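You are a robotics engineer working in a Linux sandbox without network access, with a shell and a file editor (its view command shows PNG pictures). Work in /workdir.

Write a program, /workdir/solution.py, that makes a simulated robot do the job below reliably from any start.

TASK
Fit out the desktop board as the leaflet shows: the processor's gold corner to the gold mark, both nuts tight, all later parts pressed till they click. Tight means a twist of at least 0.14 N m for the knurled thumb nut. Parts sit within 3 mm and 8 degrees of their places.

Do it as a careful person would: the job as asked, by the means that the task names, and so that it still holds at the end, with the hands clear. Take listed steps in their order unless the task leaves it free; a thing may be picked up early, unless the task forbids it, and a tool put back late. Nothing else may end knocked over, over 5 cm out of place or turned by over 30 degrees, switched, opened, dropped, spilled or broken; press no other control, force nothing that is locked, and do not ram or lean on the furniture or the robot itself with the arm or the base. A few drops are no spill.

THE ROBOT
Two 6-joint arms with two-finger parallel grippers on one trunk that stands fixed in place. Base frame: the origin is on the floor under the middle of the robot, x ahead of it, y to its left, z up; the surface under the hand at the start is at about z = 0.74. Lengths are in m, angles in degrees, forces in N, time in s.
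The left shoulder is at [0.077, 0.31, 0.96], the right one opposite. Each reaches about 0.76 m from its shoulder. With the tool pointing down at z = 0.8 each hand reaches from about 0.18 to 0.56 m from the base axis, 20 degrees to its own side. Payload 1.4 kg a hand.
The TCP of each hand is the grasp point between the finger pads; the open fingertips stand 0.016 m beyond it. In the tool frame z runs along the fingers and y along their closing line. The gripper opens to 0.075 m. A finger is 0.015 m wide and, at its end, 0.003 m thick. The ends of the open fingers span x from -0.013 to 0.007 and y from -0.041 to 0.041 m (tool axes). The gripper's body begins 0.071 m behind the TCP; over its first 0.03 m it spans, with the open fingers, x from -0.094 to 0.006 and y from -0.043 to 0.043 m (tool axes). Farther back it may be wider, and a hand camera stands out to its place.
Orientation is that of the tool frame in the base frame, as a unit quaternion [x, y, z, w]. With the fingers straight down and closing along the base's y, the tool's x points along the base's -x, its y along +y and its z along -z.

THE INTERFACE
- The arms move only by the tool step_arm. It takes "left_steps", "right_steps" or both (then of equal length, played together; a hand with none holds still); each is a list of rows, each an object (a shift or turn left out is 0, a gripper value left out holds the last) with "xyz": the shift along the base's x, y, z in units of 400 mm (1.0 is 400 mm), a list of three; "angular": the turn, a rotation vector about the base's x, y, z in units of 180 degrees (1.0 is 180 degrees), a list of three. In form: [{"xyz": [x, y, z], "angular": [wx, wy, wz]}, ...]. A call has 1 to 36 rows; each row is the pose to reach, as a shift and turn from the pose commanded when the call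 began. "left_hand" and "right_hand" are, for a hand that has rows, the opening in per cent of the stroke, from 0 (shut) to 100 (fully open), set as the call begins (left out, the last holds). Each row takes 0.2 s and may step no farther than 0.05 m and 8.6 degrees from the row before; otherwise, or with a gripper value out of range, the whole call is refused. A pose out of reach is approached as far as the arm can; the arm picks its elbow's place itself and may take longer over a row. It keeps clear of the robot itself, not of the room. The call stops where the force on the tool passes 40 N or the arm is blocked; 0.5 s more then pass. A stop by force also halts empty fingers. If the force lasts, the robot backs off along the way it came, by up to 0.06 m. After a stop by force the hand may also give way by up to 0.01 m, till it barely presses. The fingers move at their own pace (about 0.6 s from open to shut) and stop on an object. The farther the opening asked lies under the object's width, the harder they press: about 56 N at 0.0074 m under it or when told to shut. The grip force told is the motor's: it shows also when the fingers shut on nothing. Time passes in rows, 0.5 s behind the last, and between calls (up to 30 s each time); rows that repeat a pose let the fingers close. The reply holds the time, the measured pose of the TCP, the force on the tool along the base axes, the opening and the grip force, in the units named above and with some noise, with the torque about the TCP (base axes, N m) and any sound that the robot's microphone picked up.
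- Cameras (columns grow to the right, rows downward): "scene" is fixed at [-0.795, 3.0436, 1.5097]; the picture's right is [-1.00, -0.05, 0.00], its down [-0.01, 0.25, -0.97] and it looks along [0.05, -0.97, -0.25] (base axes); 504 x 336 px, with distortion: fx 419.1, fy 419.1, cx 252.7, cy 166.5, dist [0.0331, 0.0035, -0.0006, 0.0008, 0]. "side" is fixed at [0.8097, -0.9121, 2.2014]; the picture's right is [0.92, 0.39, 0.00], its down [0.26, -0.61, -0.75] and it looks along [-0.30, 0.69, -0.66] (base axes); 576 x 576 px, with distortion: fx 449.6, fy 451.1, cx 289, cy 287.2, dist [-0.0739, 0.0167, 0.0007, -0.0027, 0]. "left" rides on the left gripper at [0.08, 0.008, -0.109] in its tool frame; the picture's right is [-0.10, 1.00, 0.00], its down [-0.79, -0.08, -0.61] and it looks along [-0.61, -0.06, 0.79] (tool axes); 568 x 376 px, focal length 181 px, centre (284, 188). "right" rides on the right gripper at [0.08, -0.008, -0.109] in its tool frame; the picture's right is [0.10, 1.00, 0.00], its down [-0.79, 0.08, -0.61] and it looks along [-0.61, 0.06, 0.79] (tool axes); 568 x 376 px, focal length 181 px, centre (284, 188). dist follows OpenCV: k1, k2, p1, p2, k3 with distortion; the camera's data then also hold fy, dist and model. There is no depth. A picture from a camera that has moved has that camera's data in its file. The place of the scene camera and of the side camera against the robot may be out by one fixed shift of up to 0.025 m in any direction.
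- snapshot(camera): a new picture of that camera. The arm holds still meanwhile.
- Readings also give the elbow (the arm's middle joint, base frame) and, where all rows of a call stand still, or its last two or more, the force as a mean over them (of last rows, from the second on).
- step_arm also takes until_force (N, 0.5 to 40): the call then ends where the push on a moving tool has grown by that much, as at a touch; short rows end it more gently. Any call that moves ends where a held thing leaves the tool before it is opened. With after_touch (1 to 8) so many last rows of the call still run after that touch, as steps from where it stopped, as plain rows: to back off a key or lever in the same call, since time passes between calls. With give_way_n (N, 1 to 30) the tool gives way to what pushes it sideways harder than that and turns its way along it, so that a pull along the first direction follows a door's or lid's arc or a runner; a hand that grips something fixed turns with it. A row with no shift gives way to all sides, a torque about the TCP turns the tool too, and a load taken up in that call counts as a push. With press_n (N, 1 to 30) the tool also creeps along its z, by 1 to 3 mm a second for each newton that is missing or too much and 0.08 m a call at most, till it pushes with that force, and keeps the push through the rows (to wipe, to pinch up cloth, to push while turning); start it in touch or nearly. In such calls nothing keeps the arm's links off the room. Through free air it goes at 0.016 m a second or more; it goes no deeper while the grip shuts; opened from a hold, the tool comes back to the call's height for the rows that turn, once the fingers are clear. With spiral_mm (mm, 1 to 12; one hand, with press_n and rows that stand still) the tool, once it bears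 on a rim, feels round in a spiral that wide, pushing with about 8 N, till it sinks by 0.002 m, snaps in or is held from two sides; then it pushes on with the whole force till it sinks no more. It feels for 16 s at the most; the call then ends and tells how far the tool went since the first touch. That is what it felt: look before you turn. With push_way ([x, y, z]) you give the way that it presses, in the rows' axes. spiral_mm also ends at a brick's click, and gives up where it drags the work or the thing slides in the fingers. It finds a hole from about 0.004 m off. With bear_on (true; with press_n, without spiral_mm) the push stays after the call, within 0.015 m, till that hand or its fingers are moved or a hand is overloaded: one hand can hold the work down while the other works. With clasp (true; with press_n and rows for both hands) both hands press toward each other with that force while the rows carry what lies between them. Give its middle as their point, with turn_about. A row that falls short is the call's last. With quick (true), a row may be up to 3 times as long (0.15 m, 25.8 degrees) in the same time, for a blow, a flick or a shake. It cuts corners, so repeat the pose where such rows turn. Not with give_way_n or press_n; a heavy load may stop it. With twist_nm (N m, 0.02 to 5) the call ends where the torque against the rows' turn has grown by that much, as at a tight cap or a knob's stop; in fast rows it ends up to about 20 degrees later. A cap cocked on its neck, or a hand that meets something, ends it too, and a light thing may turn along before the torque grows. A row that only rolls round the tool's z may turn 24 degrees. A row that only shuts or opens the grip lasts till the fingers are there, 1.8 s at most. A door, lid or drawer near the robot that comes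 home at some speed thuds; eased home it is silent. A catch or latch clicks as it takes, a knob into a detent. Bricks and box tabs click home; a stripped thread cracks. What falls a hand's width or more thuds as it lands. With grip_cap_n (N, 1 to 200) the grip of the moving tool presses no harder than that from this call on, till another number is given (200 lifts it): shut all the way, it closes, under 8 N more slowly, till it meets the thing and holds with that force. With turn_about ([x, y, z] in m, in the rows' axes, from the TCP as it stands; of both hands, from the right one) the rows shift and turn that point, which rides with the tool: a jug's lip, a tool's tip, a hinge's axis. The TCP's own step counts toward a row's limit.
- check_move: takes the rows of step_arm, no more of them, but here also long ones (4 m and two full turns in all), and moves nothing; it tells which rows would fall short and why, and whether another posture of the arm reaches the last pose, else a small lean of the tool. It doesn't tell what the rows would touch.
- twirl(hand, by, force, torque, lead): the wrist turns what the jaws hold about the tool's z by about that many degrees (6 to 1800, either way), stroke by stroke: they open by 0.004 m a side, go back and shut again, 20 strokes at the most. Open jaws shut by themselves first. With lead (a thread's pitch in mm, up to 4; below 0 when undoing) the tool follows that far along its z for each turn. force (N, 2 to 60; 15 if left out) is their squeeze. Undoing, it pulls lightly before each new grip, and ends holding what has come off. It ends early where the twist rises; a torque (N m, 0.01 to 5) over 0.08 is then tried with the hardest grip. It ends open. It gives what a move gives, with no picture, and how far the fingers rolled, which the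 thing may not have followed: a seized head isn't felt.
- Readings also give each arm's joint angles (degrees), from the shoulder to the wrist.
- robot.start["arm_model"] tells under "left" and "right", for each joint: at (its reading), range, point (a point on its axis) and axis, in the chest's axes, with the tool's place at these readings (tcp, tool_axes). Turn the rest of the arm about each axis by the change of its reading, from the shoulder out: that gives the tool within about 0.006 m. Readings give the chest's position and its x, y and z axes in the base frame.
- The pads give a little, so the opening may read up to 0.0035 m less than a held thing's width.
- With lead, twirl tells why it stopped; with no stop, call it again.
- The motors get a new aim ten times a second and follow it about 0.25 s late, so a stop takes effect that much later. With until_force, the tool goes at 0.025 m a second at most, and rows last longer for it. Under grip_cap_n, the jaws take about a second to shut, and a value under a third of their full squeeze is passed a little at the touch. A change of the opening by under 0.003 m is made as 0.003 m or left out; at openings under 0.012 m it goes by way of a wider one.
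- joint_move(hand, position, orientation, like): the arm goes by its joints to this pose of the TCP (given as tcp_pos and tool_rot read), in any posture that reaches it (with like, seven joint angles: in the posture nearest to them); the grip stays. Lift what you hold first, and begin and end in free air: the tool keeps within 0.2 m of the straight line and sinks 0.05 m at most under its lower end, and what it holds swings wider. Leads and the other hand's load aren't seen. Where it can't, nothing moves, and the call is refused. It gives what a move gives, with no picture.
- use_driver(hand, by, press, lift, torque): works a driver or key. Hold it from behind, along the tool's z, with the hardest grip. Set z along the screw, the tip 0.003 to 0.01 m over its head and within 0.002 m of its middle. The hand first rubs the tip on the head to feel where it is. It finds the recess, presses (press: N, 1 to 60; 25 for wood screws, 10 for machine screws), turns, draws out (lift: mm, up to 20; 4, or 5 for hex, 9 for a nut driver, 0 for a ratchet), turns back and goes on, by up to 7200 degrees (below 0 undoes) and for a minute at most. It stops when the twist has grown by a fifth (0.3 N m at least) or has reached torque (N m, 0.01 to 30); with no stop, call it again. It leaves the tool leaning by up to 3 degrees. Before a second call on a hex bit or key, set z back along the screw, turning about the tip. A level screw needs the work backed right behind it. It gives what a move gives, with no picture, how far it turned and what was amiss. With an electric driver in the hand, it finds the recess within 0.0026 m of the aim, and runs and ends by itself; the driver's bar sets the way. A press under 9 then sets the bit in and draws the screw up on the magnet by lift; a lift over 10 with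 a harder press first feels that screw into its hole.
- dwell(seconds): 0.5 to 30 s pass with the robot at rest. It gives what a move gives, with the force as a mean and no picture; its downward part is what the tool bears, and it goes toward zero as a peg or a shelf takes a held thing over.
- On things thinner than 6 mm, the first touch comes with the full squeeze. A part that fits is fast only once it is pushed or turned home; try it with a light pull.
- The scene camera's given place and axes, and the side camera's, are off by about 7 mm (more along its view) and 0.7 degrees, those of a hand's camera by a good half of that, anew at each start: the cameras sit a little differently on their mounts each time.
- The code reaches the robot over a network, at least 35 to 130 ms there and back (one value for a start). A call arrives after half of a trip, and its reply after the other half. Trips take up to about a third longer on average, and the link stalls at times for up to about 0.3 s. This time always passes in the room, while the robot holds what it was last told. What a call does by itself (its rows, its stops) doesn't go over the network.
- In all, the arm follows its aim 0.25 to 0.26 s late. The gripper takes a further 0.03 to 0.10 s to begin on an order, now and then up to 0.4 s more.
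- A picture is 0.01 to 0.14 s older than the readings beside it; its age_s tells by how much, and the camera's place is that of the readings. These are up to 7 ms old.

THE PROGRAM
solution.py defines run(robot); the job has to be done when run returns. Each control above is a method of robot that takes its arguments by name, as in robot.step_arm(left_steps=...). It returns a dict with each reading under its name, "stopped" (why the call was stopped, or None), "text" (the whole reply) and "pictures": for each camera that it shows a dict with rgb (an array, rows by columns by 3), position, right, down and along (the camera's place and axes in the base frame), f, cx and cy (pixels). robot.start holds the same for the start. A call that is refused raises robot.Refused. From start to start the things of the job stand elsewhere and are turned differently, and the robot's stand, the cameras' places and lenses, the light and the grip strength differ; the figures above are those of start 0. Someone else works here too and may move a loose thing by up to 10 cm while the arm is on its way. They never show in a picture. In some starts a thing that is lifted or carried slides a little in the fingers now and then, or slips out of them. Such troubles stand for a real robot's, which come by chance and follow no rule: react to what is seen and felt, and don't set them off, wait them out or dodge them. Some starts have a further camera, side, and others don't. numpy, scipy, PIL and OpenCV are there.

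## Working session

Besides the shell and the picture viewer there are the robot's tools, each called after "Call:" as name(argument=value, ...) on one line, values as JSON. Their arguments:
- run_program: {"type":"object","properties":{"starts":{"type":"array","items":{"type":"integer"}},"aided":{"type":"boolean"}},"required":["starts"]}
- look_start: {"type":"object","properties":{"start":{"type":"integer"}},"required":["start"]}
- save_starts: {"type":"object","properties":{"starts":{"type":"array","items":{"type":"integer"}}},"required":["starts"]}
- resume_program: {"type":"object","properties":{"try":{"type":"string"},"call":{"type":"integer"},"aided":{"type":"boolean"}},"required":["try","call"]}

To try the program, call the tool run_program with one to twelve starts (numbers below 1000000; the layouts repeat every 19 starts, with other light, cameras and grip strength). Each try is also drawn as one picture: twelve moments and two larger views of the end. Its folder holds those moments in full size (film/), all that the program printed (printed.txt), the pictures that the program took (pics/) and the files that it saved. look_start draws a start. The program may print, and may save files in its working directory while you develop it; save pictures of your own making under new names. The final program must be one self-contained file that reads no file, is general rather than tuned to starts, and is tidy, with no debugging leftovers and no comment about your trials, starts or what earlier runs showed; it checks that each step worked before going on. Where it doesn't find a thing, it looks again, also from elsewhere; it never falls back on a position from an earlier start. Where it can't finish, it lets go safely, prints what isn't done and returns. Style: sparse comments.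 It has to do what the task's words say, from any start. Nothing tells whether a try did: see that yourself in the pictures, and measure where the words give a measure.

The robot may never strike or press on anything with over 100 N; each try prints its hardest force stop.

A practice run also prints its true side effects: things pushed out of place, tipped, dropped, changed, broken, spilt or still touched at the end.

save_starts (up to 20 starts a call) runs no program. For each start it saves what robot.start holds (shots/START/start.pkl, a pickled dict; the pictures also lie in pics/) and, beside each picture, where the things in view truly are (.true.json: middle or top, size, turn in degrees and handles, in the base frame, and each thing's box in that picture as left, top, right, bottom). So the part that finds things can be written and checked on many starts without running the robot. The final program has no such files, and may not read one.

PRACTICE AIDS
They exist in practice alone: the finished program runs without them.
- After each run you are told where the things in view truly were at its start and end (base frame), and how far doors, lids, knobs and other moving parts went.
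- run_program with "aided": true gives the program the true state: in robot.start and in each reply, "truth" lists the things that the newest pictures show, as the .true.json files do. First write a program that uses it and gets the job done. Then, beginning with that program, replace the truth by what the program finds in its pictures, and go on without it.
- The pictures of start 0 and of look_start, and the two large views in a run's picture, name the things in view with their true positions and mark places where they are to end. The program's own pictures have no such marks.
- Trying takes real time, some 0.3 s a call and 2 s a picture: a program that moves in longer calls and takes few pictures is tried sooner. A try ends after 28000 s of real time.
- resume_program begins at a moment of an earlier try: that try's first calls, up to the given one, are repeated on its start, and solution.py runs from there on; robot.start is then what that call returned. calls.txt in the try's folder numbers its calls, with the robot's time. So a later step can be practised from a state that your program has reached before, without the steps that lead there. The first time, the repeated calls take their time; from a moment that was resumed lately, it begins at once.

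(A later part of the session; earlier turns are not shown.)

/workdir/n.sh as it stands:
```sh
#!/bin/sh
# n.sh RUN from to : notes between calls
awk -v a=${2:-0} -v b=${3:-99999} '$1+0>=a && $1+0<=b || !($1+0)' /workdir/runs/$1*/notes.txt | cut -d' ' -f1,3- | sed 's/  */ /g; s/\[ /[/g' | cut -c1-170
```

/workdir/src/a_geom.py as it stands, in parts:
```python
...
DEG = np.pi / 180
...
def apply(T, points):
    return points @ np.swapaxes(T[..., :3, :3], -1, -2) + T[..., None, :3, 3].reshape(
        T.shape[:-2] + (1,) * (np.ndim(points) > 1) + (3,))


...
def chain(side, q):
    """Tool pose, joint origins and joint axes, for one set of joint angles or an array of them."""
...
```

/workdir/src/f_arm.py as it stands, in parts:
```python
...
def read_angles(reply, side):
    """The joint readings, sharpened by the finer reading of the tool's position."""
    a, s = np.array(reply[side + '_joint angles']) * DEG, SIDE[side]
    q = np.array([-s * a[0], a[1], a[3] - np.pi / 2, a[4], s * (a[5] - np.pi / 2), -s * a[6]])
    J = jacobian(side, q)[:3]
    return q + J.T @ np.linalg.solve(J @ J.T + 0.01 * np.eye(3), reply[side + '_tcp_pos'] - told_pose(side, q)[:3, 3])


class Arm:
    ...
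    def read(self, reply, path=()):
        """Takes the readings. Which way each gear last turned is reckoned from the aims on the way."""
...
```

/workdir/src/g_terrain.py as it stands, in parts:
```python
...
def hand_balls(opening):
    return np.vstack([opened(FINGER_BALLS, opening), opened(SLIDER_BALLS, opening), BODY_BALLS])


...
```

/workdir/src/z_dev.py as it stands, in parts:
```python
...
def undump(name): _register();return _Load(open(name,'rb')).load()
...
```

```bash
cd /workdir; grep -h "out of reach" runs/034_start*/notes.txt | cut -c1-220; cat tools/dev.py | head -40; cat tools/lg.py
```

```text
523 1275s !! left hand out of reach, approached as far as the arm can: row 19 (row 19: the arm would meet the robot's body; short by 0.012 m and 3.0 degrees)
526 1279s !! left hand out of reach, approached as far as the arm can: row 2 (row 2: the arm would meet the robot's body; short by 0.016 m and 1.0 degrees)
1310 2639s !! left hand out of reach, approached as far as the arm can: row 16 (row 16: the arm would meet the robot's body; short by 0.006 m and 0.0 degrees)
1313 2643s !! left hand out of reach, approached as far as the arm can: row 5 (row 5: the arm would meet the robot's body; short by 0.005 m and 0.0 degrees)
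1479 2996s !! right hand out of reach, approached as far as the arm can: row 22 (row 22: the arm would meet the robot's body; short by 0.01 m and 0.0 degrees)
141 312s !! left hand out of reach, approached as far as the arm can: row 23 (row 23: the arm would meet the robot's body; short by 0.011 m and 4.0 degrees)
159 359s !! left hand out of reach, approached as far as the arm can: row 23 (row 23: the arm would meet the robot's body; short by 0.012 m and 4.0 degrees)
560 1256s !! right hand out of reach, approached as far as the arm can: row 10 (row 10: the arm would meet the robot's body; short by 0.006 m and 0.0 degrees)
1258 2416s !! left hand out of reach, approached as far as the arm can: row 15 (row 15: the arm would meet the robot's body; short by 0.018 m and 0.0 degrees)
1287 2490s !! right hand out of reach, approached as far as the arm can: row 20 (row 20: the arm would meet the robot's body; short by 0.003 m and 4.0 degrees)
1289 2492s !! right hand out of reach, approached as far as the arm can: row 1 (row 1: the arm would meet the robot's body; short by 0.013 m and 3.0 degrees)
1691 3324s !! left hand out of reach, approached as far as the arm can: row 29 (row 29: the arm would meet the robot's body; short by 0.007 m and 6.0 degrees)
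156 366s !! left hand out of reach, approached as far as the arm can: row 29 (row 29: the arm would meet the robot's body; short by 0.005 m and 1.0 degrees)
1028 2306s !! left hand out of reach, approached as far as the arm can: row 8 (row 8: the arm would meet the robot's body; short by 0.01 m and 0.0 degrees)
1086 2408s !! right hand out of reach, approached as far as the arm can: row 1 (row 1: the arm can't take that pose from this posture; short by 0.0 m and 3.0 degrees)
1232 2666s !! left hand out of reach, approached as far as the arm can: row 6 (row 6: joint 4 at its end (1 is at the shoulder); short by 0.006 m and 0.0 degrees)
1361 2950s !! left hand out of reach, approached as far as the arm can: row 21 (row 21: the arm would meet the other arm; short by 0.008 m and 1.0 degrees)
789 1772s !! left hand out of reach, approached as far as the arm can: row 9 (row 9: the arm would meet the other arm; short by 0.004 m and 0.0 degrees)
791 1775s !! left hand out of reach, approached as far as the arm can: row 8 (row 8: the arm would meet the other arm; short by 0.008 m and 1.0 degrees)
793 1778s !! left hand out of reach, approached as far as the arm can: row 8 (row 8: the arm would meet the other arm; short by 0.007 m and 1.0 degrees)
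795 1782s !! left hand out of reach, approached as far as the arm can: row 8 (row 8: the arm would meet the other arm; short by 0.01 m and 1.0 degrees)
797 1785s !! left hand out of reach, approached as far as the arm can: row 8 (row 8: the arm would meet the other arm; short by 0.012 m and 1.0 degrees)
801 1789s !! left hand out of reach, approached as far as the arm can: row 7 (row 7: the arm would meet the other arm; short by 0.003 m and 0.0 degrees)
803 1792s !! left hand out of reach, approached as far as the arm can: row 7 (row 7: the arm would meet the other arm; short by 0.006 m and 1.0 degrees)
805 1795s !! left hand out of reach, approached as far as the arm can: row 7 (row 7: the arm would meet the other arm; short by 0.007 m and 1.0 degrees)
809 1797s !! left hand out of reach, approached as far as the arm can: row 1 (row 1: the arm would meet the other arm; short by 0.011 m and 1.0 degrees)
811 1799s !! left hand out of reach, approached as far as the arm can: row 2 (row 2: the arm would meet the other arm; short by 0.014 m and 2.0 degrees)
813 1801s !! left hand out of reach, approached as far as the arm can: row 1 (row 1: the arm would meet the other arm; short by 0.01 m and 1.0 degrees)
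817 1804s !! left hand out of reach, approached as far as the arm can: row 3 (row 3: the arm would meet the other arm; short by 0.007 m and 1.0 degrees)
820 1808s !! left hand out of reach, approached as far as the arm can: row 5 (row 5: the arm would meet the other arm; short by 0.003 m and 0.0 degrees)
822 1811s !! left hand out of reach, approached as far as the arm can: row 6 (row 6: the arm would meet the other arm; short by 0.004 m and 0.0 degrees)
824 1814s !! left hand out of reach, approached as far as the arm can: row 7 (row 7: the arm would meet the other arm; short by 0.011 m and 1.0 degrees)
826 1816s !! left hand out of reach, approached as far as the arm can: row 6 (row 6: the arm would meet the other arm; short by 0.006 m and 1.0 degrees)
828 1819s !! left hand out of reach, approached as far as the arm can: row 6 (row 6: the arm would meet the other arm; short by 0.006 m and 1.0 degrees)
832 1822s !! left hand out of reach, approached as far as the arm can: row 1 (row 1: the arm would meet the other arm; short by 0.02 m and 2.0 degrees)
834 1823s !! left hand out of reach, approached as far as the arm can: row 1 (row 1: the arm would meet the other arm; short by 0.004 m and 0.0 degrees)
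836 1825s !! left hand out of reach, approached as far as the arm can: row 1 (row 1: the arm would meet the other arm; short by 0.014 m and 1.0 degrees)
840 1828s !! left hand out of reach, approached as far as the arm can: row 2 (row 2: the arm would meet the other arm; short by 0.011 m and 1.0 degrees)
843 1832s !! left hand out of reach, approached as far as the arm can: row 5 (row 5: the arm would meet the other arm; short by 0.009 m and 1.0 degrees)
845 1834s !! left hand out of reach, approached as far as the arm can: row 5 (row 5: the arm would meet the other arm; short by 0.011 m and 1.0 degrees)
847 1837s !! left hand out of reach, approached as far as the arm can: row 5 (row 5: the arm would meet the other arm; short by 0.01 m and 1.0 degrees)
849 1839s !! left hand out of reach, approached as far as the arm can: row 4 (row 4: the arm would meet the other arm; short by 0.005 m and 0.0 degrees)
851 1842s !! left hand out of reach, approached as far as the arm can: row 4 (row 4: the arm would meet the other arm; short by 0.006 m and 1.0 degrees)
853 1844s !! left hand out of reach, approached as far as the arm can: row 4 (row 4: the arm would meet the other arm; short by 0.009 m and 1.0 degrees)
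855 1846s !! left hand out of reach, approached as far as the arm can: row 4 (row 4: the arm would meet the other arm; short by 0.012 m and 1.0 degrees)
857 1849s !! left hand out of reach, approached as far as the arm can: row 4 (row 4: the arm would meet the other arm; short by 0.014 m and 1.0 degrees)
859 1851s !! left hand out of reach, approached as far as the arm can: row 4 (row 4: the arm would meet the other arm; short by 0.02 m and 2.0 degrees)
861 1853s !! left hand out of reach, approached as far as the arm can: row 4 (row 4: the arm would meet the other arm; short by 0.017 m and 1.0 degrees)
863 1855s !! left hand out of reach, approached as far as the arm can: row 1 (row 1: the arm would meet the other arm; short by 0.012 m and 1.0 degrees)
865 1857s !! left hand out of reach, approached as far as the arm can: row 1 (row 1: the arm would meet the other arm; short by 0.01 m and 1.0 degrees)
867 1859s !! left hand out of reach, approached as far as the arm can: row 1 (row 1: the arm would meet the other arm; short by 0.021 m and 2.0 degrees)
871 1861s !! left hand out of reach, approached as far as the arm can: row 1 (row 1: the arm would meet the other arm; short by 0.003 m and 0.0 degrees)
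874 1865s !! left hand out of reach, approached as far as the arm can: row 4 (row 4: the arm would meet the other arm; short by 0.014 m and 1.0 degrees)
876 1867s !! left hand out of reach, approached as far as the arm can: row 4 (row 4: the arm would meet the other arm; short by 0.015 m and 1.0 degrees)
878 1870s !! left hand out of reach, approached as far as the arm can: row 4 (row 4: the arm would meet the other arm; short by 0.018 m and 2.0 degrees)
880 1872s !! left hand out of reach, approached as far as the arm can: row 4 (row 4: the arm would meet the other arm; short by 0.019 m and 2.0 degrees)
882 1874s !! left hand out of reach, approached as far as the arm can: row 4 (row 4: the arm would meet the other arm; short by 0.019 m and 2.0 degrees)
884 1877s !! left hand out of reach, approached as far as the arm can: row 4 (row 4: the arm would meet the other arm; short by 0.02 m and 2.0 degrees)
886 1879s !! left hand out of reach, approached as far as the arm can: row 4 (row 4: the arm would meet the other arm; short by 0.021 m and 2.0 degrees)
888 1881s !! left hand out of reach, approached as far as the arm can: row 4 (row 4: the arm would meet the other arm; short by 0.022 m and 2.0 degrees)
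890 1884s !! left hand out of reach, approached as far as the arm can: row 4 (row 4: the arm would meet the other arm; short by 0.021 m and 2.0 degrees)
892 1886s !! left hand out of reach, approached as far as the arm can: row 4 (row 4: the arm would meet the other arm; short by 0.017 m and 1.0 degrees)
894 1888s !! left hand out of reach, approached as far as the arm can: row 1 (row 1: the arm would meet the other arm; short by 0.015 m and 1.0 degrees)
896 1889s !! left hand out of reach, approached as far as the arm can: row 1 (row 1: the arm would meet the other arm; short by 0.01 m and 1.0 degrees)
898 1891s !! left hand out of reach, approached as far as the arm can: row 1 (row 1: the arm would meet the other arm; short by 0.024 m and 2.0 degrees)
902 1894s !! left hand out of reach, approached as far as the arm can: row 1 (row 1: the arm would meet the other arm; short by 0.007 m and 1.0 degrees)
904 1896s !! left hand out of reach, approached as far as the arm can: row 1 (row 1: the arm would meet the other arm; short by 0.004 m and 1.0 degrees)
906 1898s !! left hand out of reach, approached as far as the arm can: row 4 (row 4: the arm would meet the other arm; short by 0.027 m and 2.0 degrees)
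908 1900s !! left hand out of reach, approached as far as the arm can: row 4 (row 4: the arm would meet the other arm; short by 0.027 m and 2.0 degrees)
910 1902s !! left hand out of reach, approached as far as the arm can: row 3 (row 3: the arm would meet the other arm; short by 0.004 m and 0.0 degrees)
912 1905s !! left hand out of reach, approached as far as the arm can: row 4 (row 4: the arm would meet the other arm; short by 0.032 m and 3.0 degrees)
914 1907s !! left hand out of reach, approached as far as the arm can: row 3 (row 3: the arm would meet the other arm; short by 0.004 m and 0.0 degrees)
916 1909s !! left hand out of reach, approached as far as the arm can: row 3 (row 3: the arm would meet the other arm; short by 0.007 m and 1.0 degrees)
918 1911s !! left hand out of reach, approached as far as the arm can: row 3 (row 3: the arm would meet the other arm; short by 0.009 m and 1.0 degrees)
920 1913s !! left hand out of reach, approached as far as the arm can: row 3 (row 3: the arm would meet the other arm; short by 0.011 m and 1.0 degrees)
924 1916s !! left hand out of reach, approached as far as the arm can: row 1 (row 1: the arm would meet the other arm; short by 0.022 m and 2.0 degrees)
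926 1918s !! left hand out of reach, approached as far as the arm can: row 1 (row 1: the arm would meet the other arm; short by 0.015 m and 2.0 degrees)
928 1919s !! left hand out of reach, approached as far as the arm can: row 1 (row 1: the arm would meet the other arm; short by 0.007 m and 1.0 degrees)
932 1922s !! left hand out of reach, approached as far as the arm can: row 1 (row 1: the arm would meet the other arm; short by 0.01 m and 1.0 degrees)
934 1924s !! left hand out of reach, approached as far as the arm can: row 1 (row 1: the arm would meet the other arm; short by 0.016 m and 3.0 degrees)
936 1926s !! left hand out of reach, approached as far as the arm can: row 3 (row 3: the arm would meet the other arm; short by 0.008 m and 1.0 degrees)
938 1928s !! left hand out of reach, approached as far as the arm can: row 3 (row 3: the arm would meet the other arm; short by 0.011 m and 1.0 degrees)
940 1930s !! left hand out of reach, approached as far as the arm can: row 3 (row 3: the arm would meet the other arm; short by 0.012 m and 1.0 degrees)
942 1932s !! left hand out of reach, approached as far as the arm can: row 3 (row 3: the arm would meet the other arm; short by 0.012 m and 1.0 degrees)
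943 1933s !! left hand out of reach, approached as far as the arm can: row 1 (row 1: the arm would meet the other arm; short by 0.029 m and 4.0 degrees)
exec(open('/workdir/tools/base.py').read());exec(open('/workdir/src/z_dev.py').read())
def note(*a,view=None,show=()):
    if a[0]!='run': print(' '.join(fmt(x) for x in a))
class NoRobot:
    start=None;Refused=Exception
def job_of(run,name='state'): return resume(NoRobot(),glob.glob('runs/%s*'%run)[0]+'/%s.pkl'%name)
def put(hand,T,opening=None):
    hand.q=hand.aim=hand.cal.readings(hand.side,T)
    if opening is not None: hand.opening=opening
def synth(job,camera,extra=()):
    th=job.scene.around()+list(extra)
    for h in job.hands.values():
        th+=[(fingers(h.opening),h.tool),(palm(h.opening),h.tool)]+([(h.part.model,h.load)] if h.part else [])
    th=[(m,T) for m,T in th if apply(inv(camera)@T,m.corners)[:,2].min()>0.003 or m is BOARD]
    c,f,n,o=render(th,camera,(0,0,568,376),1);c[0]=MAT
    return np.clip(c[f],0,255).astype(np.uint8)[::-1,::-1].copy()
# usage: lg.py RUN from to : raw log lines
import sys
exec(open('/workdir/tools/base.py').read());exec(open('/workdir/src/z_dev.py').read())
run=glob.glob('runs/%s*'%sys.argv[1])[0];SH,LG=undump(run+'/log.pkl')
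for n,name,kw,r in LG:
    if int(sys.argv[2])<=n<=int(sys.argv[3]) and name!='snapshot':
        s=sys.argv[4] if len(sys.argv)>4 else 'right'
        print(n,name[:5],{k:v for k,v in kw.items() if k in('press_n','left_hand','right_hand','twist_nm')},np.array(r[s+'_tcp_pos'])*1e3,np.array(r[s+'_ft_force']),r[s+'_grip_width'],extra(r)[:150])
```

```bash
cd /workdir; cat > t71.py <<'E'
exec(open('/workdir/tools/dev.py').read())
for run in sorted(glob.glob('runs/034_start*')):
    SH,LG=undump(run+'/log.pkl')
    for n,name,kw,r in LG:
        if name=='step_arm' and "robot's body" in r['text']:
            side='left' if 'left hand out' in r['text'] else 'right'
            q=read_angles(r,side);T,o,a=chain(side,q)
            B=apply(T,hand_balls(r[side+'_grip_width'])[:,:3]);k=B[:,0].argmin()
            print(run[-6:],n,side,(q/DEG).round(),'tcp',(T[:3,3]*1e3).round(),'z',T[:3,2].round(1),'cam',(apply(T,np.array([.087,0,-.118]))*1e3).round(),'wrist',(o[4]*1e3).round(),'elbow',(o[2]*1e3).round(),'minx',(B[k]*1e3).round())
E
python3 t71.py
```

```text
start3 523 left [-68.  60. -38.  53.  23. -67.] tcp [ 289. -193.  816.] z [ 0.5 -0.1 -0.9] cam [ 157. -190.  880.] wrist [ 250. -180.  983.] elbow [ 150.   68. 1092.] minx [ 157. -190.  880.]
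start3 526 left [-69.  60. -40.  56.  25. -67.] tcp [ 283. -196.  830.] z [ 0.5 -0.1 -0.9] cam [ 150. -192.  891.] wrist [ 242. -185.  996.] elbow [ 145.   67. 1093.] minx [ 150. -192.  891.]
start3 1310 left [-64.  64. -40.  58.  10. -65.] tcp [ 280. -171.  788.] z [ 0.2 -0.  -1. ] cam [ 168. -169.  883.] wrist [ 285. -163.  960.] elbow [ 170.   69. 1078.] minx [ 168. -169.  883.]
start3 1313 left [-64.  64. -40.  58.  10. -64.] tcp [ 282. -169.  788.] z [ 0.2 -0.  -1. ] cam [ 170. -167.  882.] wrist [ 286. -162.  959.] elbow [ 171.   69. 1077.] minx [ 170. -167.  882.]
start3 1479 right [  52.   18.   41.   52.   -6. -104.] tcp [ 237. -176.  813.] z [-0.1 -0.3 -0.9] cam [ 331. -170.  925.] wrist [ 216. -102.  967.] elbow [ 118. -222. 1213.] minx [ 143. -151.  892.]
start4 141 left [-58.   0.  56.  11.  14.  68.] tcp [283. 104. 847.] z [ 0.4 -0.2 -0.9] cam [277. 201. 957.] wrist [187.  99. 990.] elbow [  66.  283. 1224.] minx [ 151.  106. 1009.]
start4 159 left [-58.   0.  56.  11.  14.  68.] tcp [282. 103. 846.] z [ 0.4 -0.2 -0.9] cam [276. 200. 956.] wrist [187.  99. 990.] elbow [  67.  283. 1224.] minx [ 151.  105. 1009.]
start4 560 right [ 44.  22.  38.  22. -10.  41.] tcp [281. -94. 785.] z [ 0.3 -0.  -1. ] cam [167. -94. 877.] wrist [282. -89. 956.] elbow [ 141. -219. 1207.] minx [167. -94. 877.]
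start4 1258 left [-69.  61. -39.  49.  35. -63.] tcp [ 324. -199.  830.] z [ 0.6 -0.  -0.8] cam [ 181. -196.  864.] wrist [ 250. -190.  986.] elbow [ 149.   66. 1089.] minx [ 181. -196.  864.]
start4 1287 right [ 59.  18.  38. -14. -23.  38.] tcp [319.  56. 855.] z [ 0.7  0.4 -0.6] cam [180.  10. 863.] wrist [234.  -6. 991.] elbow [ 108. -212. 1212.] minx [180.  10. 863.]
start4 1289 right [ 59.  18.  39. -14. -23.  39.] tcp [320.  56. 856.] z [ 0.7  0.4 -0.6] cam [180.  11. 864.] wrist [234.  -7. 992.] elbow [ 108. -212. 1212.] minx [180.  11. 864.]
start4 1691 left [-61.  25.  24.  44.   7.  58.] tcp [260.  61. 827.] z [ 0.1  0.1 -1. ] cam [289. 126. 955.] wrist [221.   7. 986.] elbow [ 119.  187. 1201.] minx [166.  -9. 912.]
start7 156 left [-67.  15.  47.  -8.  20.  73.] tcp [296.  -4. 849.] z [ 0.5 -0.4 -0.8] cam [289. 105. 947.] wrist [176.  25. 969.] elbow [  90.  220. 1216.] minx [139.  41. 979.]
start7 1028 left [-47.  12.  49.   6.  15.  -9.] tcp [292. 108. 802.] z [ 0.5 -0.1 -0.9] cam [176. 168. 869.] wrist [247.  99. 967.] elbow [ 107.  245. 1219.] minx [176. 168. 869.]
```

View /workdir/start0/pics/000_side.png

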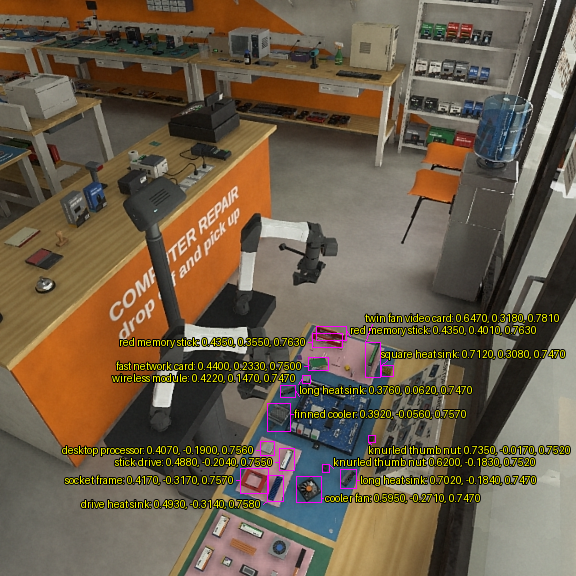

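```bash
cd /workdir; ./n.sh 034_start4 385 562 | grep -v -E "^[0-9]+ (board|line up|again|push|watch|arrive)" | cut -c1-150 | head -80
```

```text
387 saved after_square_heat_sink cpu 94
387 ===== long heat sink 0
390 examine long heat sink ((0.84 366 0.80) (0.51 188 0.63) (0.36 155 0.78) (0.26 113 0.64)) at[304 262 751] z[-0.97 -0.12 -0.23] y[-0.15 0.98 0.12]
390 pick long heat sink left 4.02 at[289 260 760] z[0.21 0.15 -0.97] y[0.97 0.12 0.23] 24.0mm 33.6mm 20.0mm True
413 !! stopped in row 1 (left hand): the force on the tool passed its limit at 47 N (the readings are from after the stop)
414 shut 25.5mm [24.]mm 0.10
416 in hand ((0.39 132) (0.51 221)) [12.6 0.4 -2.3 -0.1 9.3 1. ]
416 next [inf] 2.0mm 3.20 True
418 in hand ((0.34 76) (0.32 73)) [0.7 0. 0.2 -0.1 0.4 0.3]
418 hand over left at[311 48 910] z[-0.12 -0.78 -0.61] y[-0.24 0.62 -0.74] at[309 14 897] z[-0.19 0.85 -0.49] y[-0.96 -0.06 0.25] 56.0mm 22.0mm [10.8]
424 in hand ((0.34 64) (0.32 65)) [0.9 -0.3 0.3 0.1 1.1 -0.2]
424 next [inf] 2.0mm 3.15 True
426 in hand ((0.26 61) (0.30 75)) [0.3 -0.2 0. 0.1 -0.1 -0.3]
426 hand over left at[408 -2 906] z[0.26 -0.83 -0.48] y[0.28 0.55 -0.79] at[414 -36 899] z[0.19 0.74 -0.64] y[-0.92 -0.09 -0.38] 56.0mm 22.0mm [9.8]mm
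435 in hand ((0.25 57) (0.28 66)) [-0.1 -0.1 -0.3 0.1 -0.5 -0.1]
435 next [inf] 2.0mm 3.15 True
437 in hand ((0.22 47) (0.30 66)) [-0.4 0.2 -0.1 -0.1 -0.5 0.1]
437 hand over left at[409 -1 906] z[0.26 -0.83 -0.49] y[0.28 0.55 -0.79] at[415 -34 899] z[0.2 0.75 -0.64] y[-0.92 -0.09 -0.39] 56.0mm 22.0mm [10.2]mm
446 in hand ((0.26 59) (0.29 70)) [-0.3 0.2 -0.1 -0. -0.4 -0.1]
446 next [inf] 2.0mm 3.15 True
448 in hand ((0.23 55) (0.29 70)) [-0.2 0.4 0.2 -0.1 -0.5 0.1]
448 hand over left at[407 -2 905] z[0.26 -0.83 -0.49] y[0.28 0.55 -0.79] at[414 -36 897] z[0.2 0.75 -0.64] y[-0.92 -0.09 -0.39] 56.0mm 22.0mm [9.9]mm
457 in hand ((0.24 53) (0.29 70)) [0.3 -0.1 0. 0. -0.3 -0.2]
457 next [inf] 2.0mm 3.15 True
459 in hand ((0.24 53) (0.30 69)) [-0.3 0.1 -0. 0. 0.7 -0.3]
459 hand over left at[408 -1 904] z[0.26 -0.83 -0.49] y[0.27 0.55 -0.79] at[414 -35 897] z[0.19 0.74 -0.64] y[-0.93 -0.08 -0.37] 56.0mm 22.0mm [10.8]m
465 in hand ((0.27 61) (0.34 74)) [-0.9 0.3 0.2 -0. 0.3 -0.1]
465 next [inf] 2.0mm 3.15 True
467 in hand ((0.23 50) (0.29 72)) [0.1 0.3 -0.5 -0. -0.9 -0.2]
467 hand over left at[406 -3 903] z[0.25 -0.83 -0.49] y[0.28 0.55 -0.79] at[412 -36 896] z[0.19 0.75 -0.64] y[-0.92 -0.09 -0.39] 56.0mm 22.0mm [9.5]mm
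471 shut 12.9mm [56.]mm 50
474 STUCK there is no way to get the long heat sink to its place
481 examine long heat sink () ()
484 examine long heat sink () ()
484 refind at[302 275 747] z[-1. -0.1 0. ] y[-0.1 1. 0. ]
487 examine long heat sink ((0.74 323 0.84) (0.35 151 0.66) (0.26 111 0.82)) at[305 268 746] z[-1. -0.01 -0.01] y[-0.01 1. 0.1 ]
487 pick long heat sink left 3.90 at[293 269 761] z[0.01 -0.08 -1. ] y[1. 0.01 0.01] 24.0mm 40.0mm 13.4mm True
495 shut 23.1mm [24.]mm 50
497 in hand ((0.87 379)) [-2.1 -0.2 2.6 -0.3 -2.7 -0.8]
497 next [inf] 2.0mm 3.15 True
499 in hand ((0.87 354)) [-1.6 0.1 0.1 0.2 0.6 -0.3]
499 hand over left at[307 19 903] z[-0.16 -0.74 -0.66] y[-0.15 0.67 -0.72] at[307 -3 898] z[-0.06 0.84 -0.55] y[-0.93 0.15 0.34] 56.0mm 24.0mm [10.3]m
503 shut 55.4mm [56.]mm 50
507 in hand ((0.48 207) (0.46 199)) [-0.6 0.1 -1.7 -0.4 -2.4 0.1]
507 next [0.11] 0 0.11 False
511 in hand ((0.56 275) (0.33 166)) [1. 0.5 3.5 0.1 0.1 0.6]
511 in hand ((0.56 275) (0.33 166)) [1. 0.5 3.5 0.1 0.1 0.6]
515 in hand ((0.67 327)) [-1.9 0.8 1.6 0. 1.5 -0.5]
515 in hand ((0.67 327)) [-1.9 0.8 1.6 0. 1.5 -0.5]
518 in hand ((0.66 325)) [-1.1 0.6 0.6 0.2 -0.7 -0.2]
518 in hand ((0.66 325)) [-1.1 0.6 0.6 0.2 -0.7 -0.2]
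521 in hand ((0.75 365)) [-2. 0.7 1.6 -0. 1. -0.2]
521 in hand ((0.75 365)) [-2. 0.7 1.6 -0. 1. -0.2]
524 in hand ((0.68 333)) [-1.6 0.6 0.9 0.2 -0.9 -0.4]
524 in hand ((0.68 333)) [-1.6 0.6 0.9 0.2 -0.9 -0.4]
529 in hand ((0.48 233) (0.48 253)) [-0.4 0.8 1.7 -0.1 0.4 0.1]
529 in hand ((0.48 233) (0.48 253)) [-0.4 0.8 1.7 -0.1 0.4 0.1]
529 peck [0. 0. 0.]mm 3.4mm [-1.2 0.3 1.5 -0.2 -0.3 -0.2] [-6. -3.6 12.5]
534 in hand ((0.65 325)) [-1.7 0.7 1.1 0. -1.7 -0.1]
534 in hand ((0.65 325)) [-1.7 0.7 1.1 0. -1.7 -0.1]
537 in hand ((0.50 245) (0.47 242)) [0.4 0.7 3.5 -0.1 1.5 0.2]
537 in hand ((0.50 245) (0.47 242)) [0.4 0.7 3.5 -0.1 1.5 0.2]
540 in hand ((0.63 301) (0.32 169)) [-1.5 0.4 0.4 0.6 1.8 -0.8]
540 in hand ((0.63 301) (0.32 169)) [-1.5 0.4 0.4 0.6 1.8 -0.8]
544 in hand ((0.68 342)) [-1.4 0.5 0.5 0.3 -1.2 -0.5]
544 in hand ((0.68 342)) [-1.4 0.5 0.5 0.3 -1.2 -0.5]
549 in hand ((0.69 335)) [-2.2 0.8 2.2 0. -0.1 -0.3]
549 in hand ((0.69 335)) [-2.2 0.8 2.2 0. -0.1 -0.3]
549 peck [0. 0. 0.]mm 4.9mm [2.5 1.4 2.9 -0.6 -0.4 -0.1] [-7.1 -3.2 13. ]
554 in hand ((0.70 347)) [-1.7 0.6 1.2 0.2 0.9 -0.4]
554 in hand ((0.70 347)) [-1.7 0.6 1.2 0.2 0.9 -0.4]
557 EXC Budget()
560 !! right hand out of reach, approached as far as the arm can: row 10 (row 10: the arm would meet the robot's body; short by 0.006 m and 0.0 degree
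561 DROPPED Stuck('the right arm met something on its way')
562 saved after_long_heat_sink cpu 116
562 ===== long heat sink 1
```

```bash
cd /workdir; ./n.sh 034_start4 391 415 | cut -c1-130 | grep -v board; cat tools/shots.py; python3 tools/shots.py 034_start4 4 2 390 393 411 416 507 511 515 529
```

```text
393 again 0.90 374 [-1.4 3.1 -1.3 0.4 -0. 0.1]
394 arrive [-1. 4.7 -3. ]mm
396 again 0.88 382 [0.7 -0.9 -1.1 -0.1 0.4 -0.5]
397 arrive [2.9 -1.5 -3.6]mm
399 again 0.86 374 [1.3 -0.1 -0.9 -0.1 1. -2.5]
400 arrive [0.2 0.3 -3.6]mm
402 again 0.86 374 [0.2 -0.1 -0.9 -0.5 0.4 -1.7]
403 arrive [1.2 0.1 -3.9]mm
405 again 0.88 382 [0.3 -1.3 -0.6 -0.7 0.5 -0.6]
406 arrive [2.6 -3.2 -4.2]mm
408 again 0.87 380 [-0. -0.3 -0.9 -0.3 0.8 -0.6]
409 arrive [1.4 -2.4 -4.5]mm
411 again 0.89 385 [0.2 -0.1 -0.6 -0.7 0.6 -0.1]
412 arrive [-0.7 7.9 -13.9]mm
413 !! stopped in row 1 (left hand): the force on the tool passed its limit at 47 N (the readings are from after the stop)
414 shut 25.5mm [24.]mm 0.10
# usage: shots.py RUN cols zoom call[r|f]...   draws noted views with their fitted models
import sys
exec(open('/workdir/tools/base.py').read());exec(open('/workdir/src/z_dev.py').read())
run=glob.glob('runs/%s*'%sys.argv[1])[0];SH,LG=undump(run+'/log.pkl');K={k.name:k for s in leaflet() for k in s}
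cols,k=int(sys.argv[2]),float(sys.argv[3]);ims=[];lab=[]
for a in sys.argv[4:]:
    raw=a.endswith('r');full=a.endswith('f');n=int(a.rstrip('rf'))
    for c,name,v,show in SH:
        if c==n:
            th=[(K[m[0]].model if m else BOARD,T) for m,T in show]
            if full or not th: fr=(0,0,568,376);z=1
            else:
                px=project(v['camera'],apply(th[0][1],th[0][0].middle));h=int(210/k);u,w=int(np.clip(px[0],h,568-h)),int(np.clip(px[1],h,376-h));fr=(u-h,w-h,u+h,w+h);z=int(k)
            ims.append(outline(v['pixels'] if v['pixels'].ndim==3 else cv2.imdecode(v['pixels'],1),[] if raw else th[:1],v['camera'],fr,z));lab.append('%d %s'%(c,name))
sheet(ims,cols,'v/a.png',1,lab)
```

View /workdir/v/a.png

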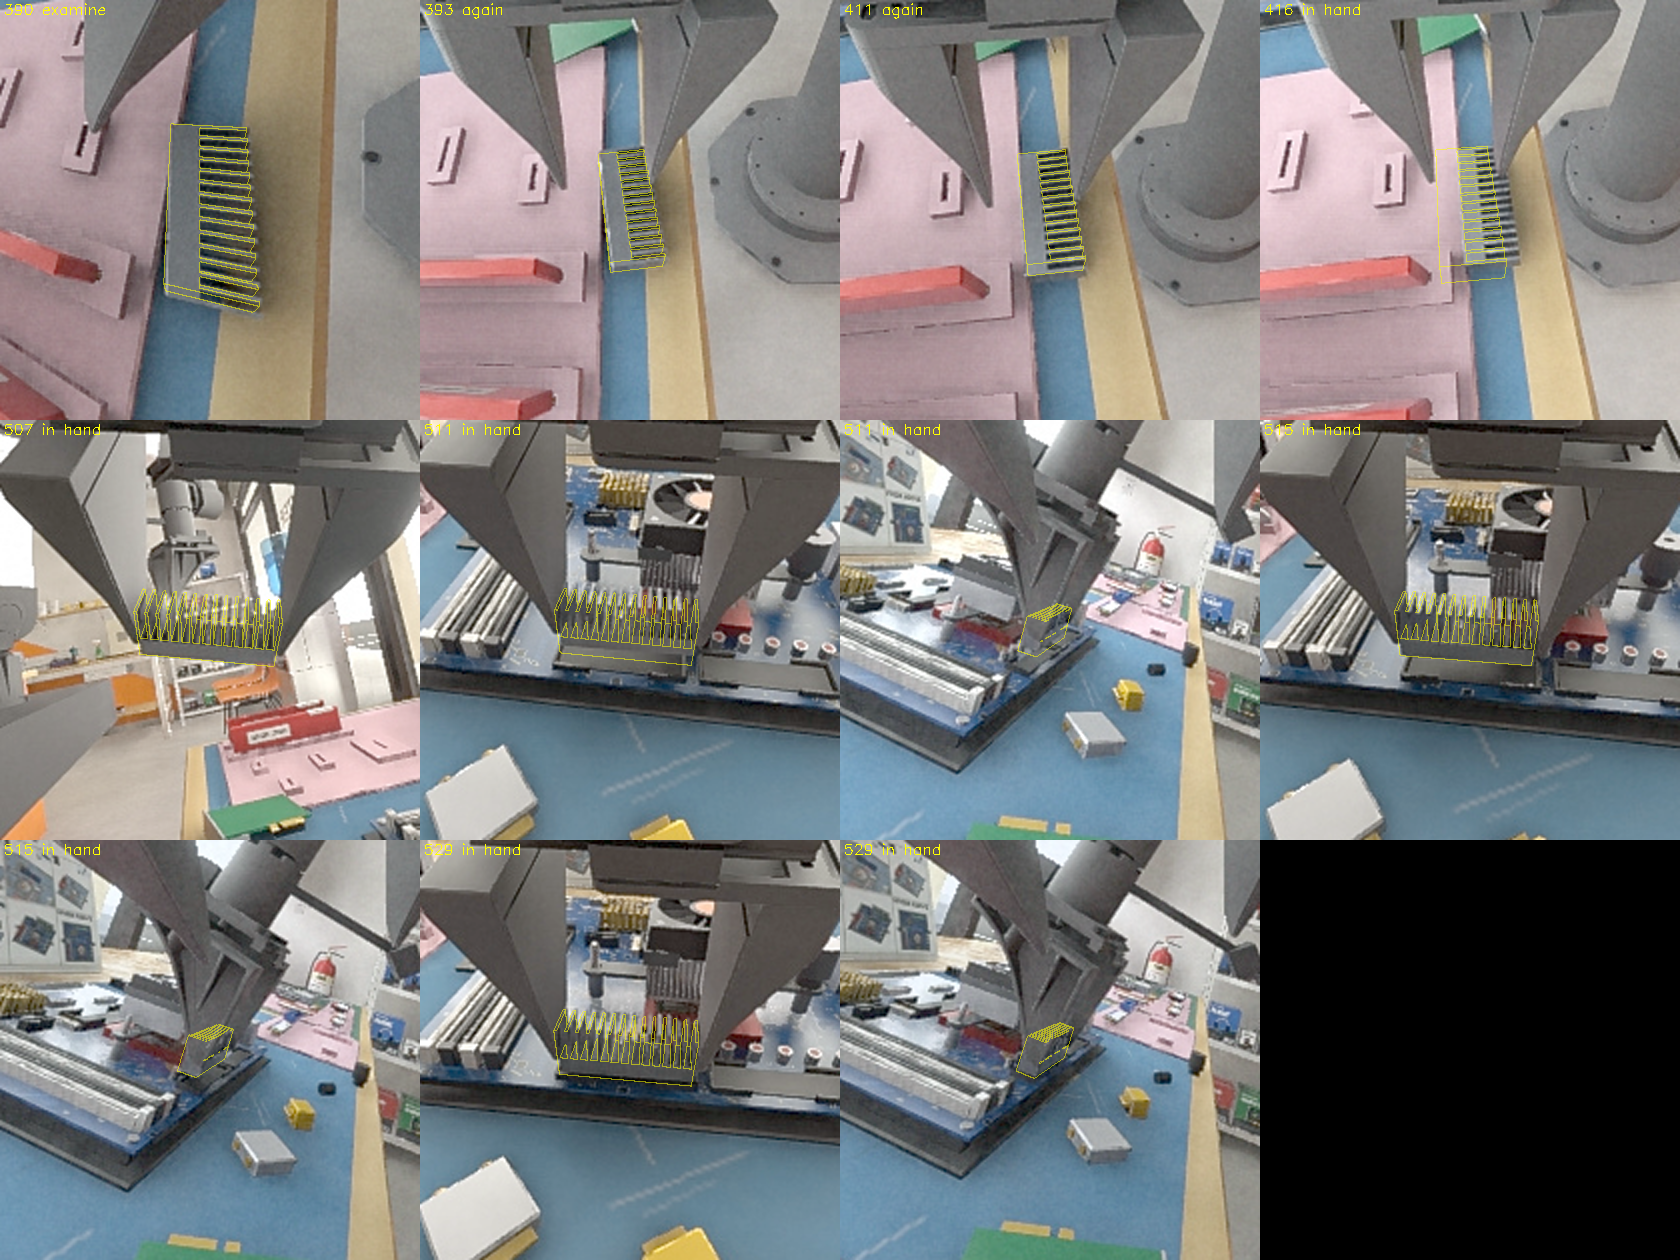

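```bash
cd /workdir; cat > b.sh <<'E'
#!/bin/sh
# b.sh RUN from to : brief notes
./n.sh $1 $2 $3 | grep -v -E "^[0-9]+ (board|line up|push|watch|saved|stroke )" | uniq | sed -E 's/ z\[[^]]*\] y\[[^]]*\]//g; s/\(left hand\): the force on the tool passed its limit//; s/\(right hand\): the force on the tool passed its limit//; s/\(the readings are from after the stop\)//; s/out of reach, approached as far as the arm can//' | awk '{k=$2; if(k=="in"){printf "%s ih%s ", $1,$4; next} if(k=="again"){printf "%s ag%s ",$1,$3; next} if(k=="arrive"){printf "%s%s%s ",$3,$4,$5; next} print}' | cut -c1-260
E
chmod +x b.sh; ./b.sh 034_start4 562 732 | head -50
```

```text
562 ===== long heat sink 1
565 examine long heat sink ((0.67 292 0.82) (0.42 185 0.78) (0.39 169 0.69)) at[632 -243 746]
565 pick long heat sink right 3.82 at[626 -230 759] 24.0mm 40.0mm 13.8mm True
568 ag0.73 [0.6-0.1-0.2]mm 570 shut 23.0mm [24.]mm 50
572 ih((0.81 572 next [inf] 2.0mm 3.16 True
574 ih((0.74 574 hand over right at[435 -12 894] at[439 9 892] 56.0mm 24.0mm [8.6]mm
576 ag0.81 [1.6-1.31.6]mm 579 ag0.70 [0.0.41.3]mm 581 shut 55.3mm [56.]mm 50
585 ih((0.37 585 next [37.6]mm 0 37.6mm False
589 ih((0.62 592 ih((0.64 595 ih((0.68 598 ih((0.68 603 ih((0.58 603 peck [0. 0. 0.]mm -2.6mm [-1.9 2.2 -2.8 0.8 -4.6 -0.2] [-1.6 1.2 10.7]
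608 ih((0.62 613 ih((0.42 613 peck [0. 0. 0.]mm -3.3mm [-3.6 3.2 -4.6 0.4 0.5 0.3] [2.3 -2.9 12.3]
618 ih((0.58 623 ih((0.44 623 peck [0.8 0. 0. ]mm -2.5mm [-6.5 1.9 -6.3 0.1 -3.6 0. ] [2.7 -4.8 12. ]
628 ih((0.59 631 ih((0.65 634 ih((0.67 637 ih((0.67 642 ih((0.64 642 peck [-0.8 0.7 0. ]mm -2.9mm [-0.6 2.8 -2.6 0.5 -2.7 0.1] [0.6 -1.6 11.4]
647 ih((0.63 650 ih((0.66 655 ih((0.37 655 peck [0.1 -1.2 0. ]mm -2.5mm [-0.1 0.7 -2. 0.7 -1. -0.3] [0.1 0.2 11.7]
663 ih((0.48 663 no click [1.7 0.2 -2.1 0.1 -3.8 -0.1] True
667 sits 0.41 [-0.5 0.2 0.8 -0. 0.8 1.8]
678 shove 35 [-3.1 -3.7 27. ]
680 shove 42 [-1.9 -0.8 33.1]
681 !! stopped in row 1 (right hand): the arm was blocked (hand on something outside)
683 pressed right at[403 -73 794] False
686 examine long heat sink ((0.61 131 1)) at[403 -74 756]
686 pick long heat sink right 0.35 at[402 -74 780] 14.0mm 25.2mm 19.3mm False
689 ag0.51 [-0.3-0.3-1. 691 shut 0.00 [14.]mm 39
696 examine long heat sink ((0.64 194 1)) at[404 -75 756]
696 pick long heat sink right 0.35 at[403 -75 780] 14.0mm 30.0mm 21.1mm False
699 ag0.46 [0.40.10.4]mm 701 shut 0.00 [14.]mm 34
706 examine long heat sink ((0.55 132 1)) at[405 -76 753]
706 pick long heat sink right 0.38 at[403 -75 777] 14.0mm 23.6mm 21.9mm False
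709 ag0.38 [-0.9-0.2-0.7]mm 711 shut 0.00 [14.]mm 38
716 examine long heat sink ((0.25 108 1)) at[403 -76 754]
719 examine long heat sink ((0.31 106 1)) at[406 -74 753]
719 refind at[362 -72 747]
722 examine long heat sink ((0.81 351 0.73) (0.50 216 0.88) (0.57 135 0.64) (0.49 214 0.69)) at[384 -74 746]
722 pick long heat sink left 3.84 at[370 -74 758] 56.0mm 72.0mm 13.8mm True
725 ag0.82 [-1.13.3-1.6]mm 728 ag0.66 [2.3.1-2.4]mm 731 ag0.76 [-0.41.8-6.5]mm 732 EXC Budget()
732 ===== clock cell 0
```

```bash
cd /workdir; python3 tools/shots.py 034_start4 4 3 565 565r 574 585 598 598r 667
```

```text
(no output)
```

View /workdir/v/a.png

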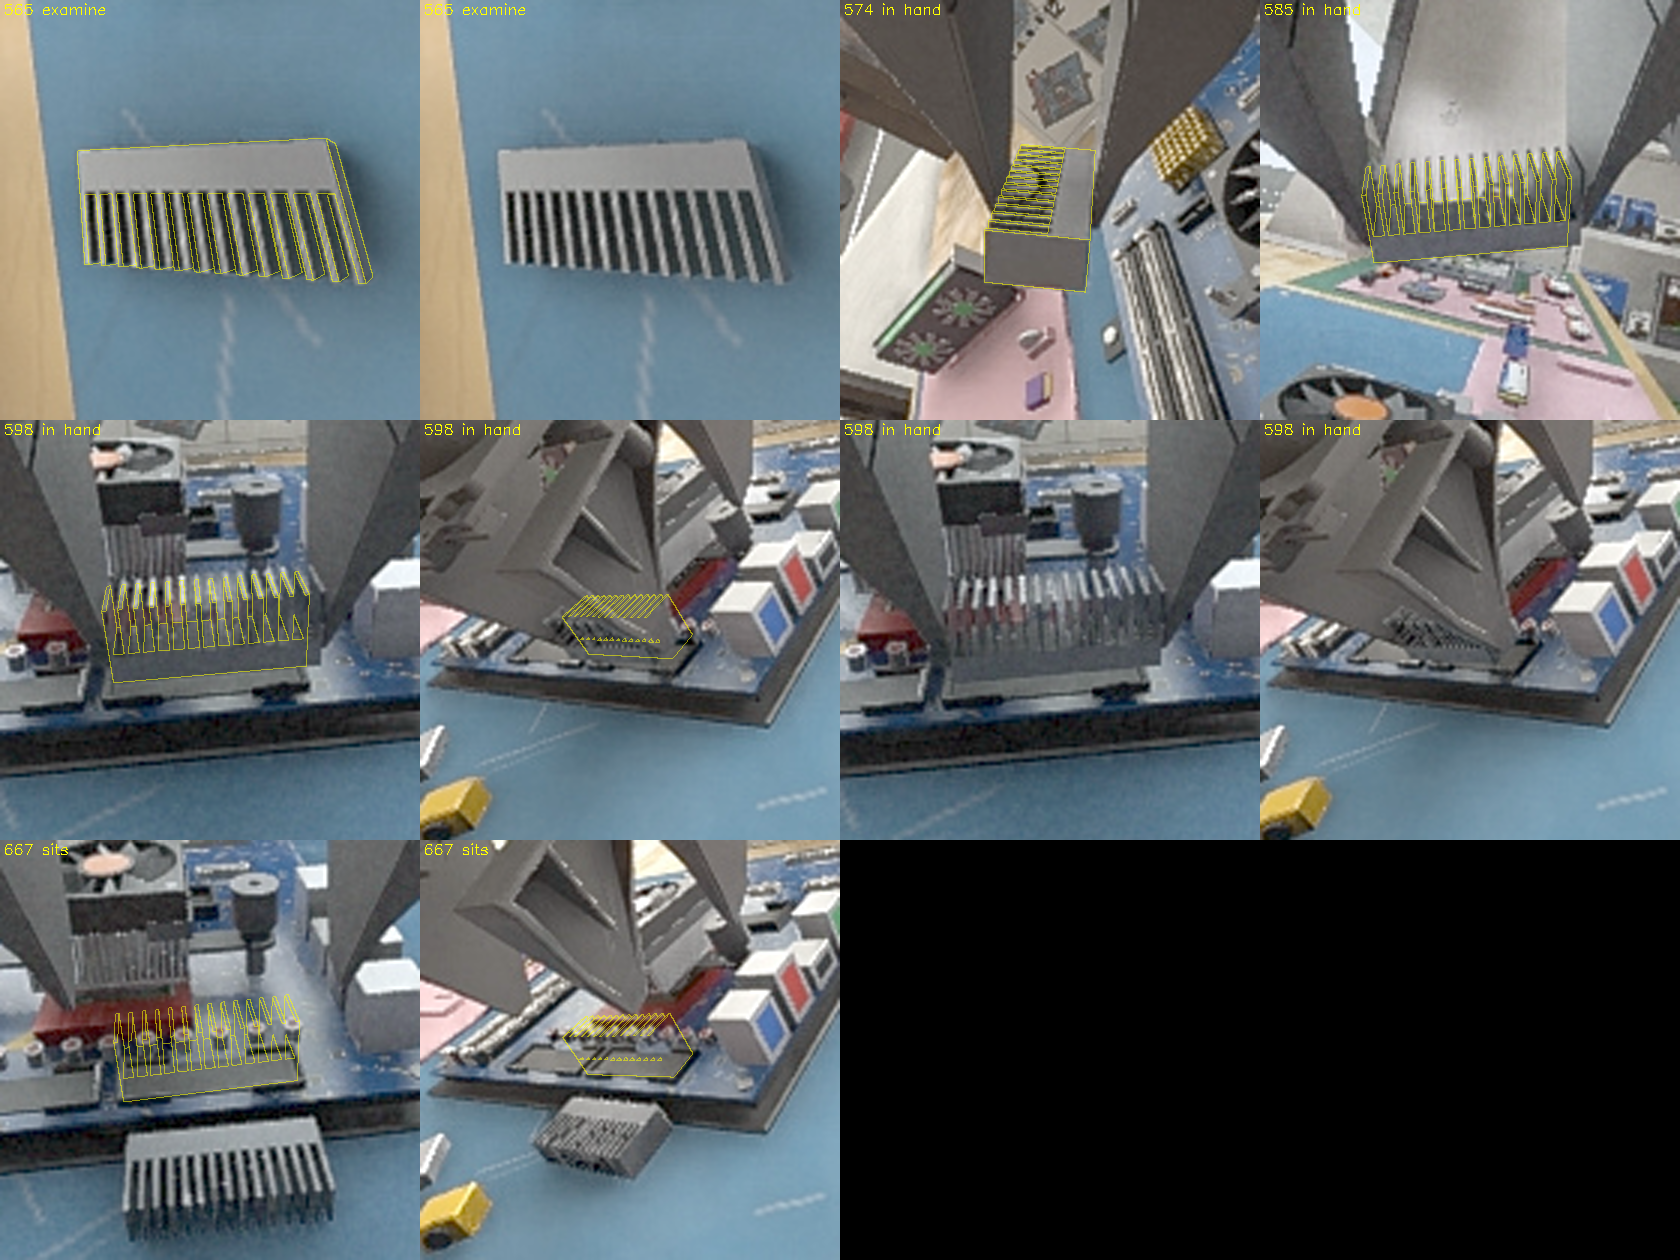

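```bash
cd /workdir; ./b.sh 034_start4 1086 1300 | cut -c1-200| head -60
```

```text
1089 examine security module ((0.84 124 0.83) (0.52 75 0.58) (0.46 69 0.58)) at[507 170 748]
1089 pick security module left 11.74 at[510 194 760] 18.0mm 29.2mm 12.0mm True
1092 ag0.93 [1.12.70.7]mm 1095 ag0.96 [0.70.70.4]mm 1097 shut 17.0mm [18.]mm 50
1099 ih((0.87 1099 next [inf] 2.0mm 9.38 True
1101 ih((0.83 1101 hand over left at[295 43 930] at[272 34 944] 8.0mm 20.0mm [6.]mm
1103 ag0.35 [0.4-1.40.1]mm 1105 shut 7.0mm [8.]mm 50
1109 ih((0.44 1109 next [inf] 2.0mm 5.59 True
1111 ih((0.50 1111 hand over right at[429 55 999] at[427 92 996] 18.0mm 14.0mm [6.4]mm
1113 ag0.28 1117 ih((0.56 1117 next [inf] 2.0mm 4.57 True
1119 ih((0.80 1119 hand over right at[468 7 903] at[474 47 901] 18.0mm 14.0mm [9.]mm
1121 ag0.29 1125 ih((0.77 1125 next [inf] 2.0mm 4.58 True
1127 ih((0.77 1127 hand over right at[467 8 904] at[474 48 902] 18.0mm 14.0mm [9.3]mm
1129 ag0.47 [0.-0.8-0.7]mm 1131 shut 0.00 [18.]mm 39
1135 ih((0.71 1135 next [inf] 2.0mm 4.56 True
1137 ih((0.75 1137 hand over right at[468 8 906] at[476 48 903] 18.0mm 14.0mm [9.4]mm
1139 ag0.34 [-0.3-0.20.6]mm 1141 shut 19.0mm [18.]mm 50
1145 ih((0.36 1145 next [0.27] 0 0.27 False
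1149 ih((0.48 1154 ih((0.45 1159 ih((0.35 1159 peck [0. 0. 0.]mm 4.0mm [-4.9 -1.8 1.2 0.3 -0. -0.4] [-8.6 4. 13.7]
1164 ih((0.47 1167 ih((0.53 1172 ih((0.37 1172 peck [0. 0. 0.]mm 5.0mm [-5.3 -2.3 1.7 -0.2 1.1 -0.4] [0.5 -0.6 14.9]
1177 ih((0.46 1181 ih((0.48 1186 ih((0.40 1186 peck [0.8 0. 0. ]mm 5.6mm [-3.8 -2.1 1.4 -0.2 0.1 -0.3] [0.2 -0.8 15. ]
1192 ih((0.54 1195 ih((0.54 1200 ih((0.41 1200 peck [-0.8 0.7 0. ]mm 1.9mm [-4.9 -1.4 -2.4 0.1 -0.3 -0.1] [-3.4 1.8 14.7]
1206 ih((0.56 1209 ih((0.51 1214 ih((0.41 1214 peck [0.1 -1.2 0. ]mm 3.7mm [-6. -3.2 -0.2 -0.3 1.5 -0.3] [1.4 -0.6 15.2]
1219 ih((0.47 1222 ih((0.51 1227 ih((0.36 1227 peck [0.8 1.1 0. ]mm 4.0mm [-5.6 -1.1 0.2 -0.2 1.4 -0.1] [-4. 1.5 14.9]
1233 ih((0.55 1236 ih((0.54 1241 ih((0.49 1241 peck [-1.4 -0.3 0. ]mm 1.6mm [-6.1 -3. -2. -0.1 1. -0.2] [-10.3 6.3 13.2]
1249 ih((0.50 1252 ih((0.54 1255 ih((0.54 1255 EXC Budget()
1258 !! left hand : row 15 (row 15: the arm would meet the robot's body; short by 0.018 m and 0.0 degrees)
1259 DROPPED Stuck('the left arm met something on its way')
1260 ===== buzzer 0
1263 examine buzzer ((0.76 189 0.74) (0.75 196 0.71) (0.45 47 0.62) (0.44 53 0.62)) at[312 -120 746]
1263 pick buzzer left 14.66 at[321 -111 758] 11.9mm 23.1mm 13.3mm True
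1266 ag0.96 [0.82.4-0.8]mm 1269 ag0.96 [0.71.3-1. 1271 shut 11.1mm [11.9]mm 50
1273 ih((0.63 1273 next [inf] 2.0mm 12.11 True
1275 ih((0.89 1275 hand over left at[298 47 872] at[279 33 880] 11.9mm 16.0mm [4.9]mm
1277 ag1.00 [-1.30.11.3]mm 1280 ag1.00 [0.9-2.4-0.1]mm 1282 shut 11.1mm [11.9]mm 50
1286 ih((0.85 1286 next [inf] 2.0mm 6.31 True
1287 !! right hand : row 20 (row 20: the arm would meet the robot's body; short by 0.003 m and 4.0 degrees)
1288 STUCK the right arm met something on its way
1289 !! right hand : row 1 (row 1: the arm would meet the robot's body; short by 0.013 m and 3.0 degrees)
1290 EXC Stuck('the right arm met something on its way')
1295 ===== start button 0
1298 examine start button ((0.95 120 0.87) (0.73 83 0.80) (0.65 65 0.81) (0.42 44 0.80)) at[340 -26 746]
1298 pick start button right 6.53 at[335 -29 758] 20.0mm 36.0mm 13.0mm True
```

```bash
cd /workdir; python3 tools/shots.py 034_start4 4 4 1101 1103 1111 1113 1139 1145 1154 1159
```

```text
(no output)
```

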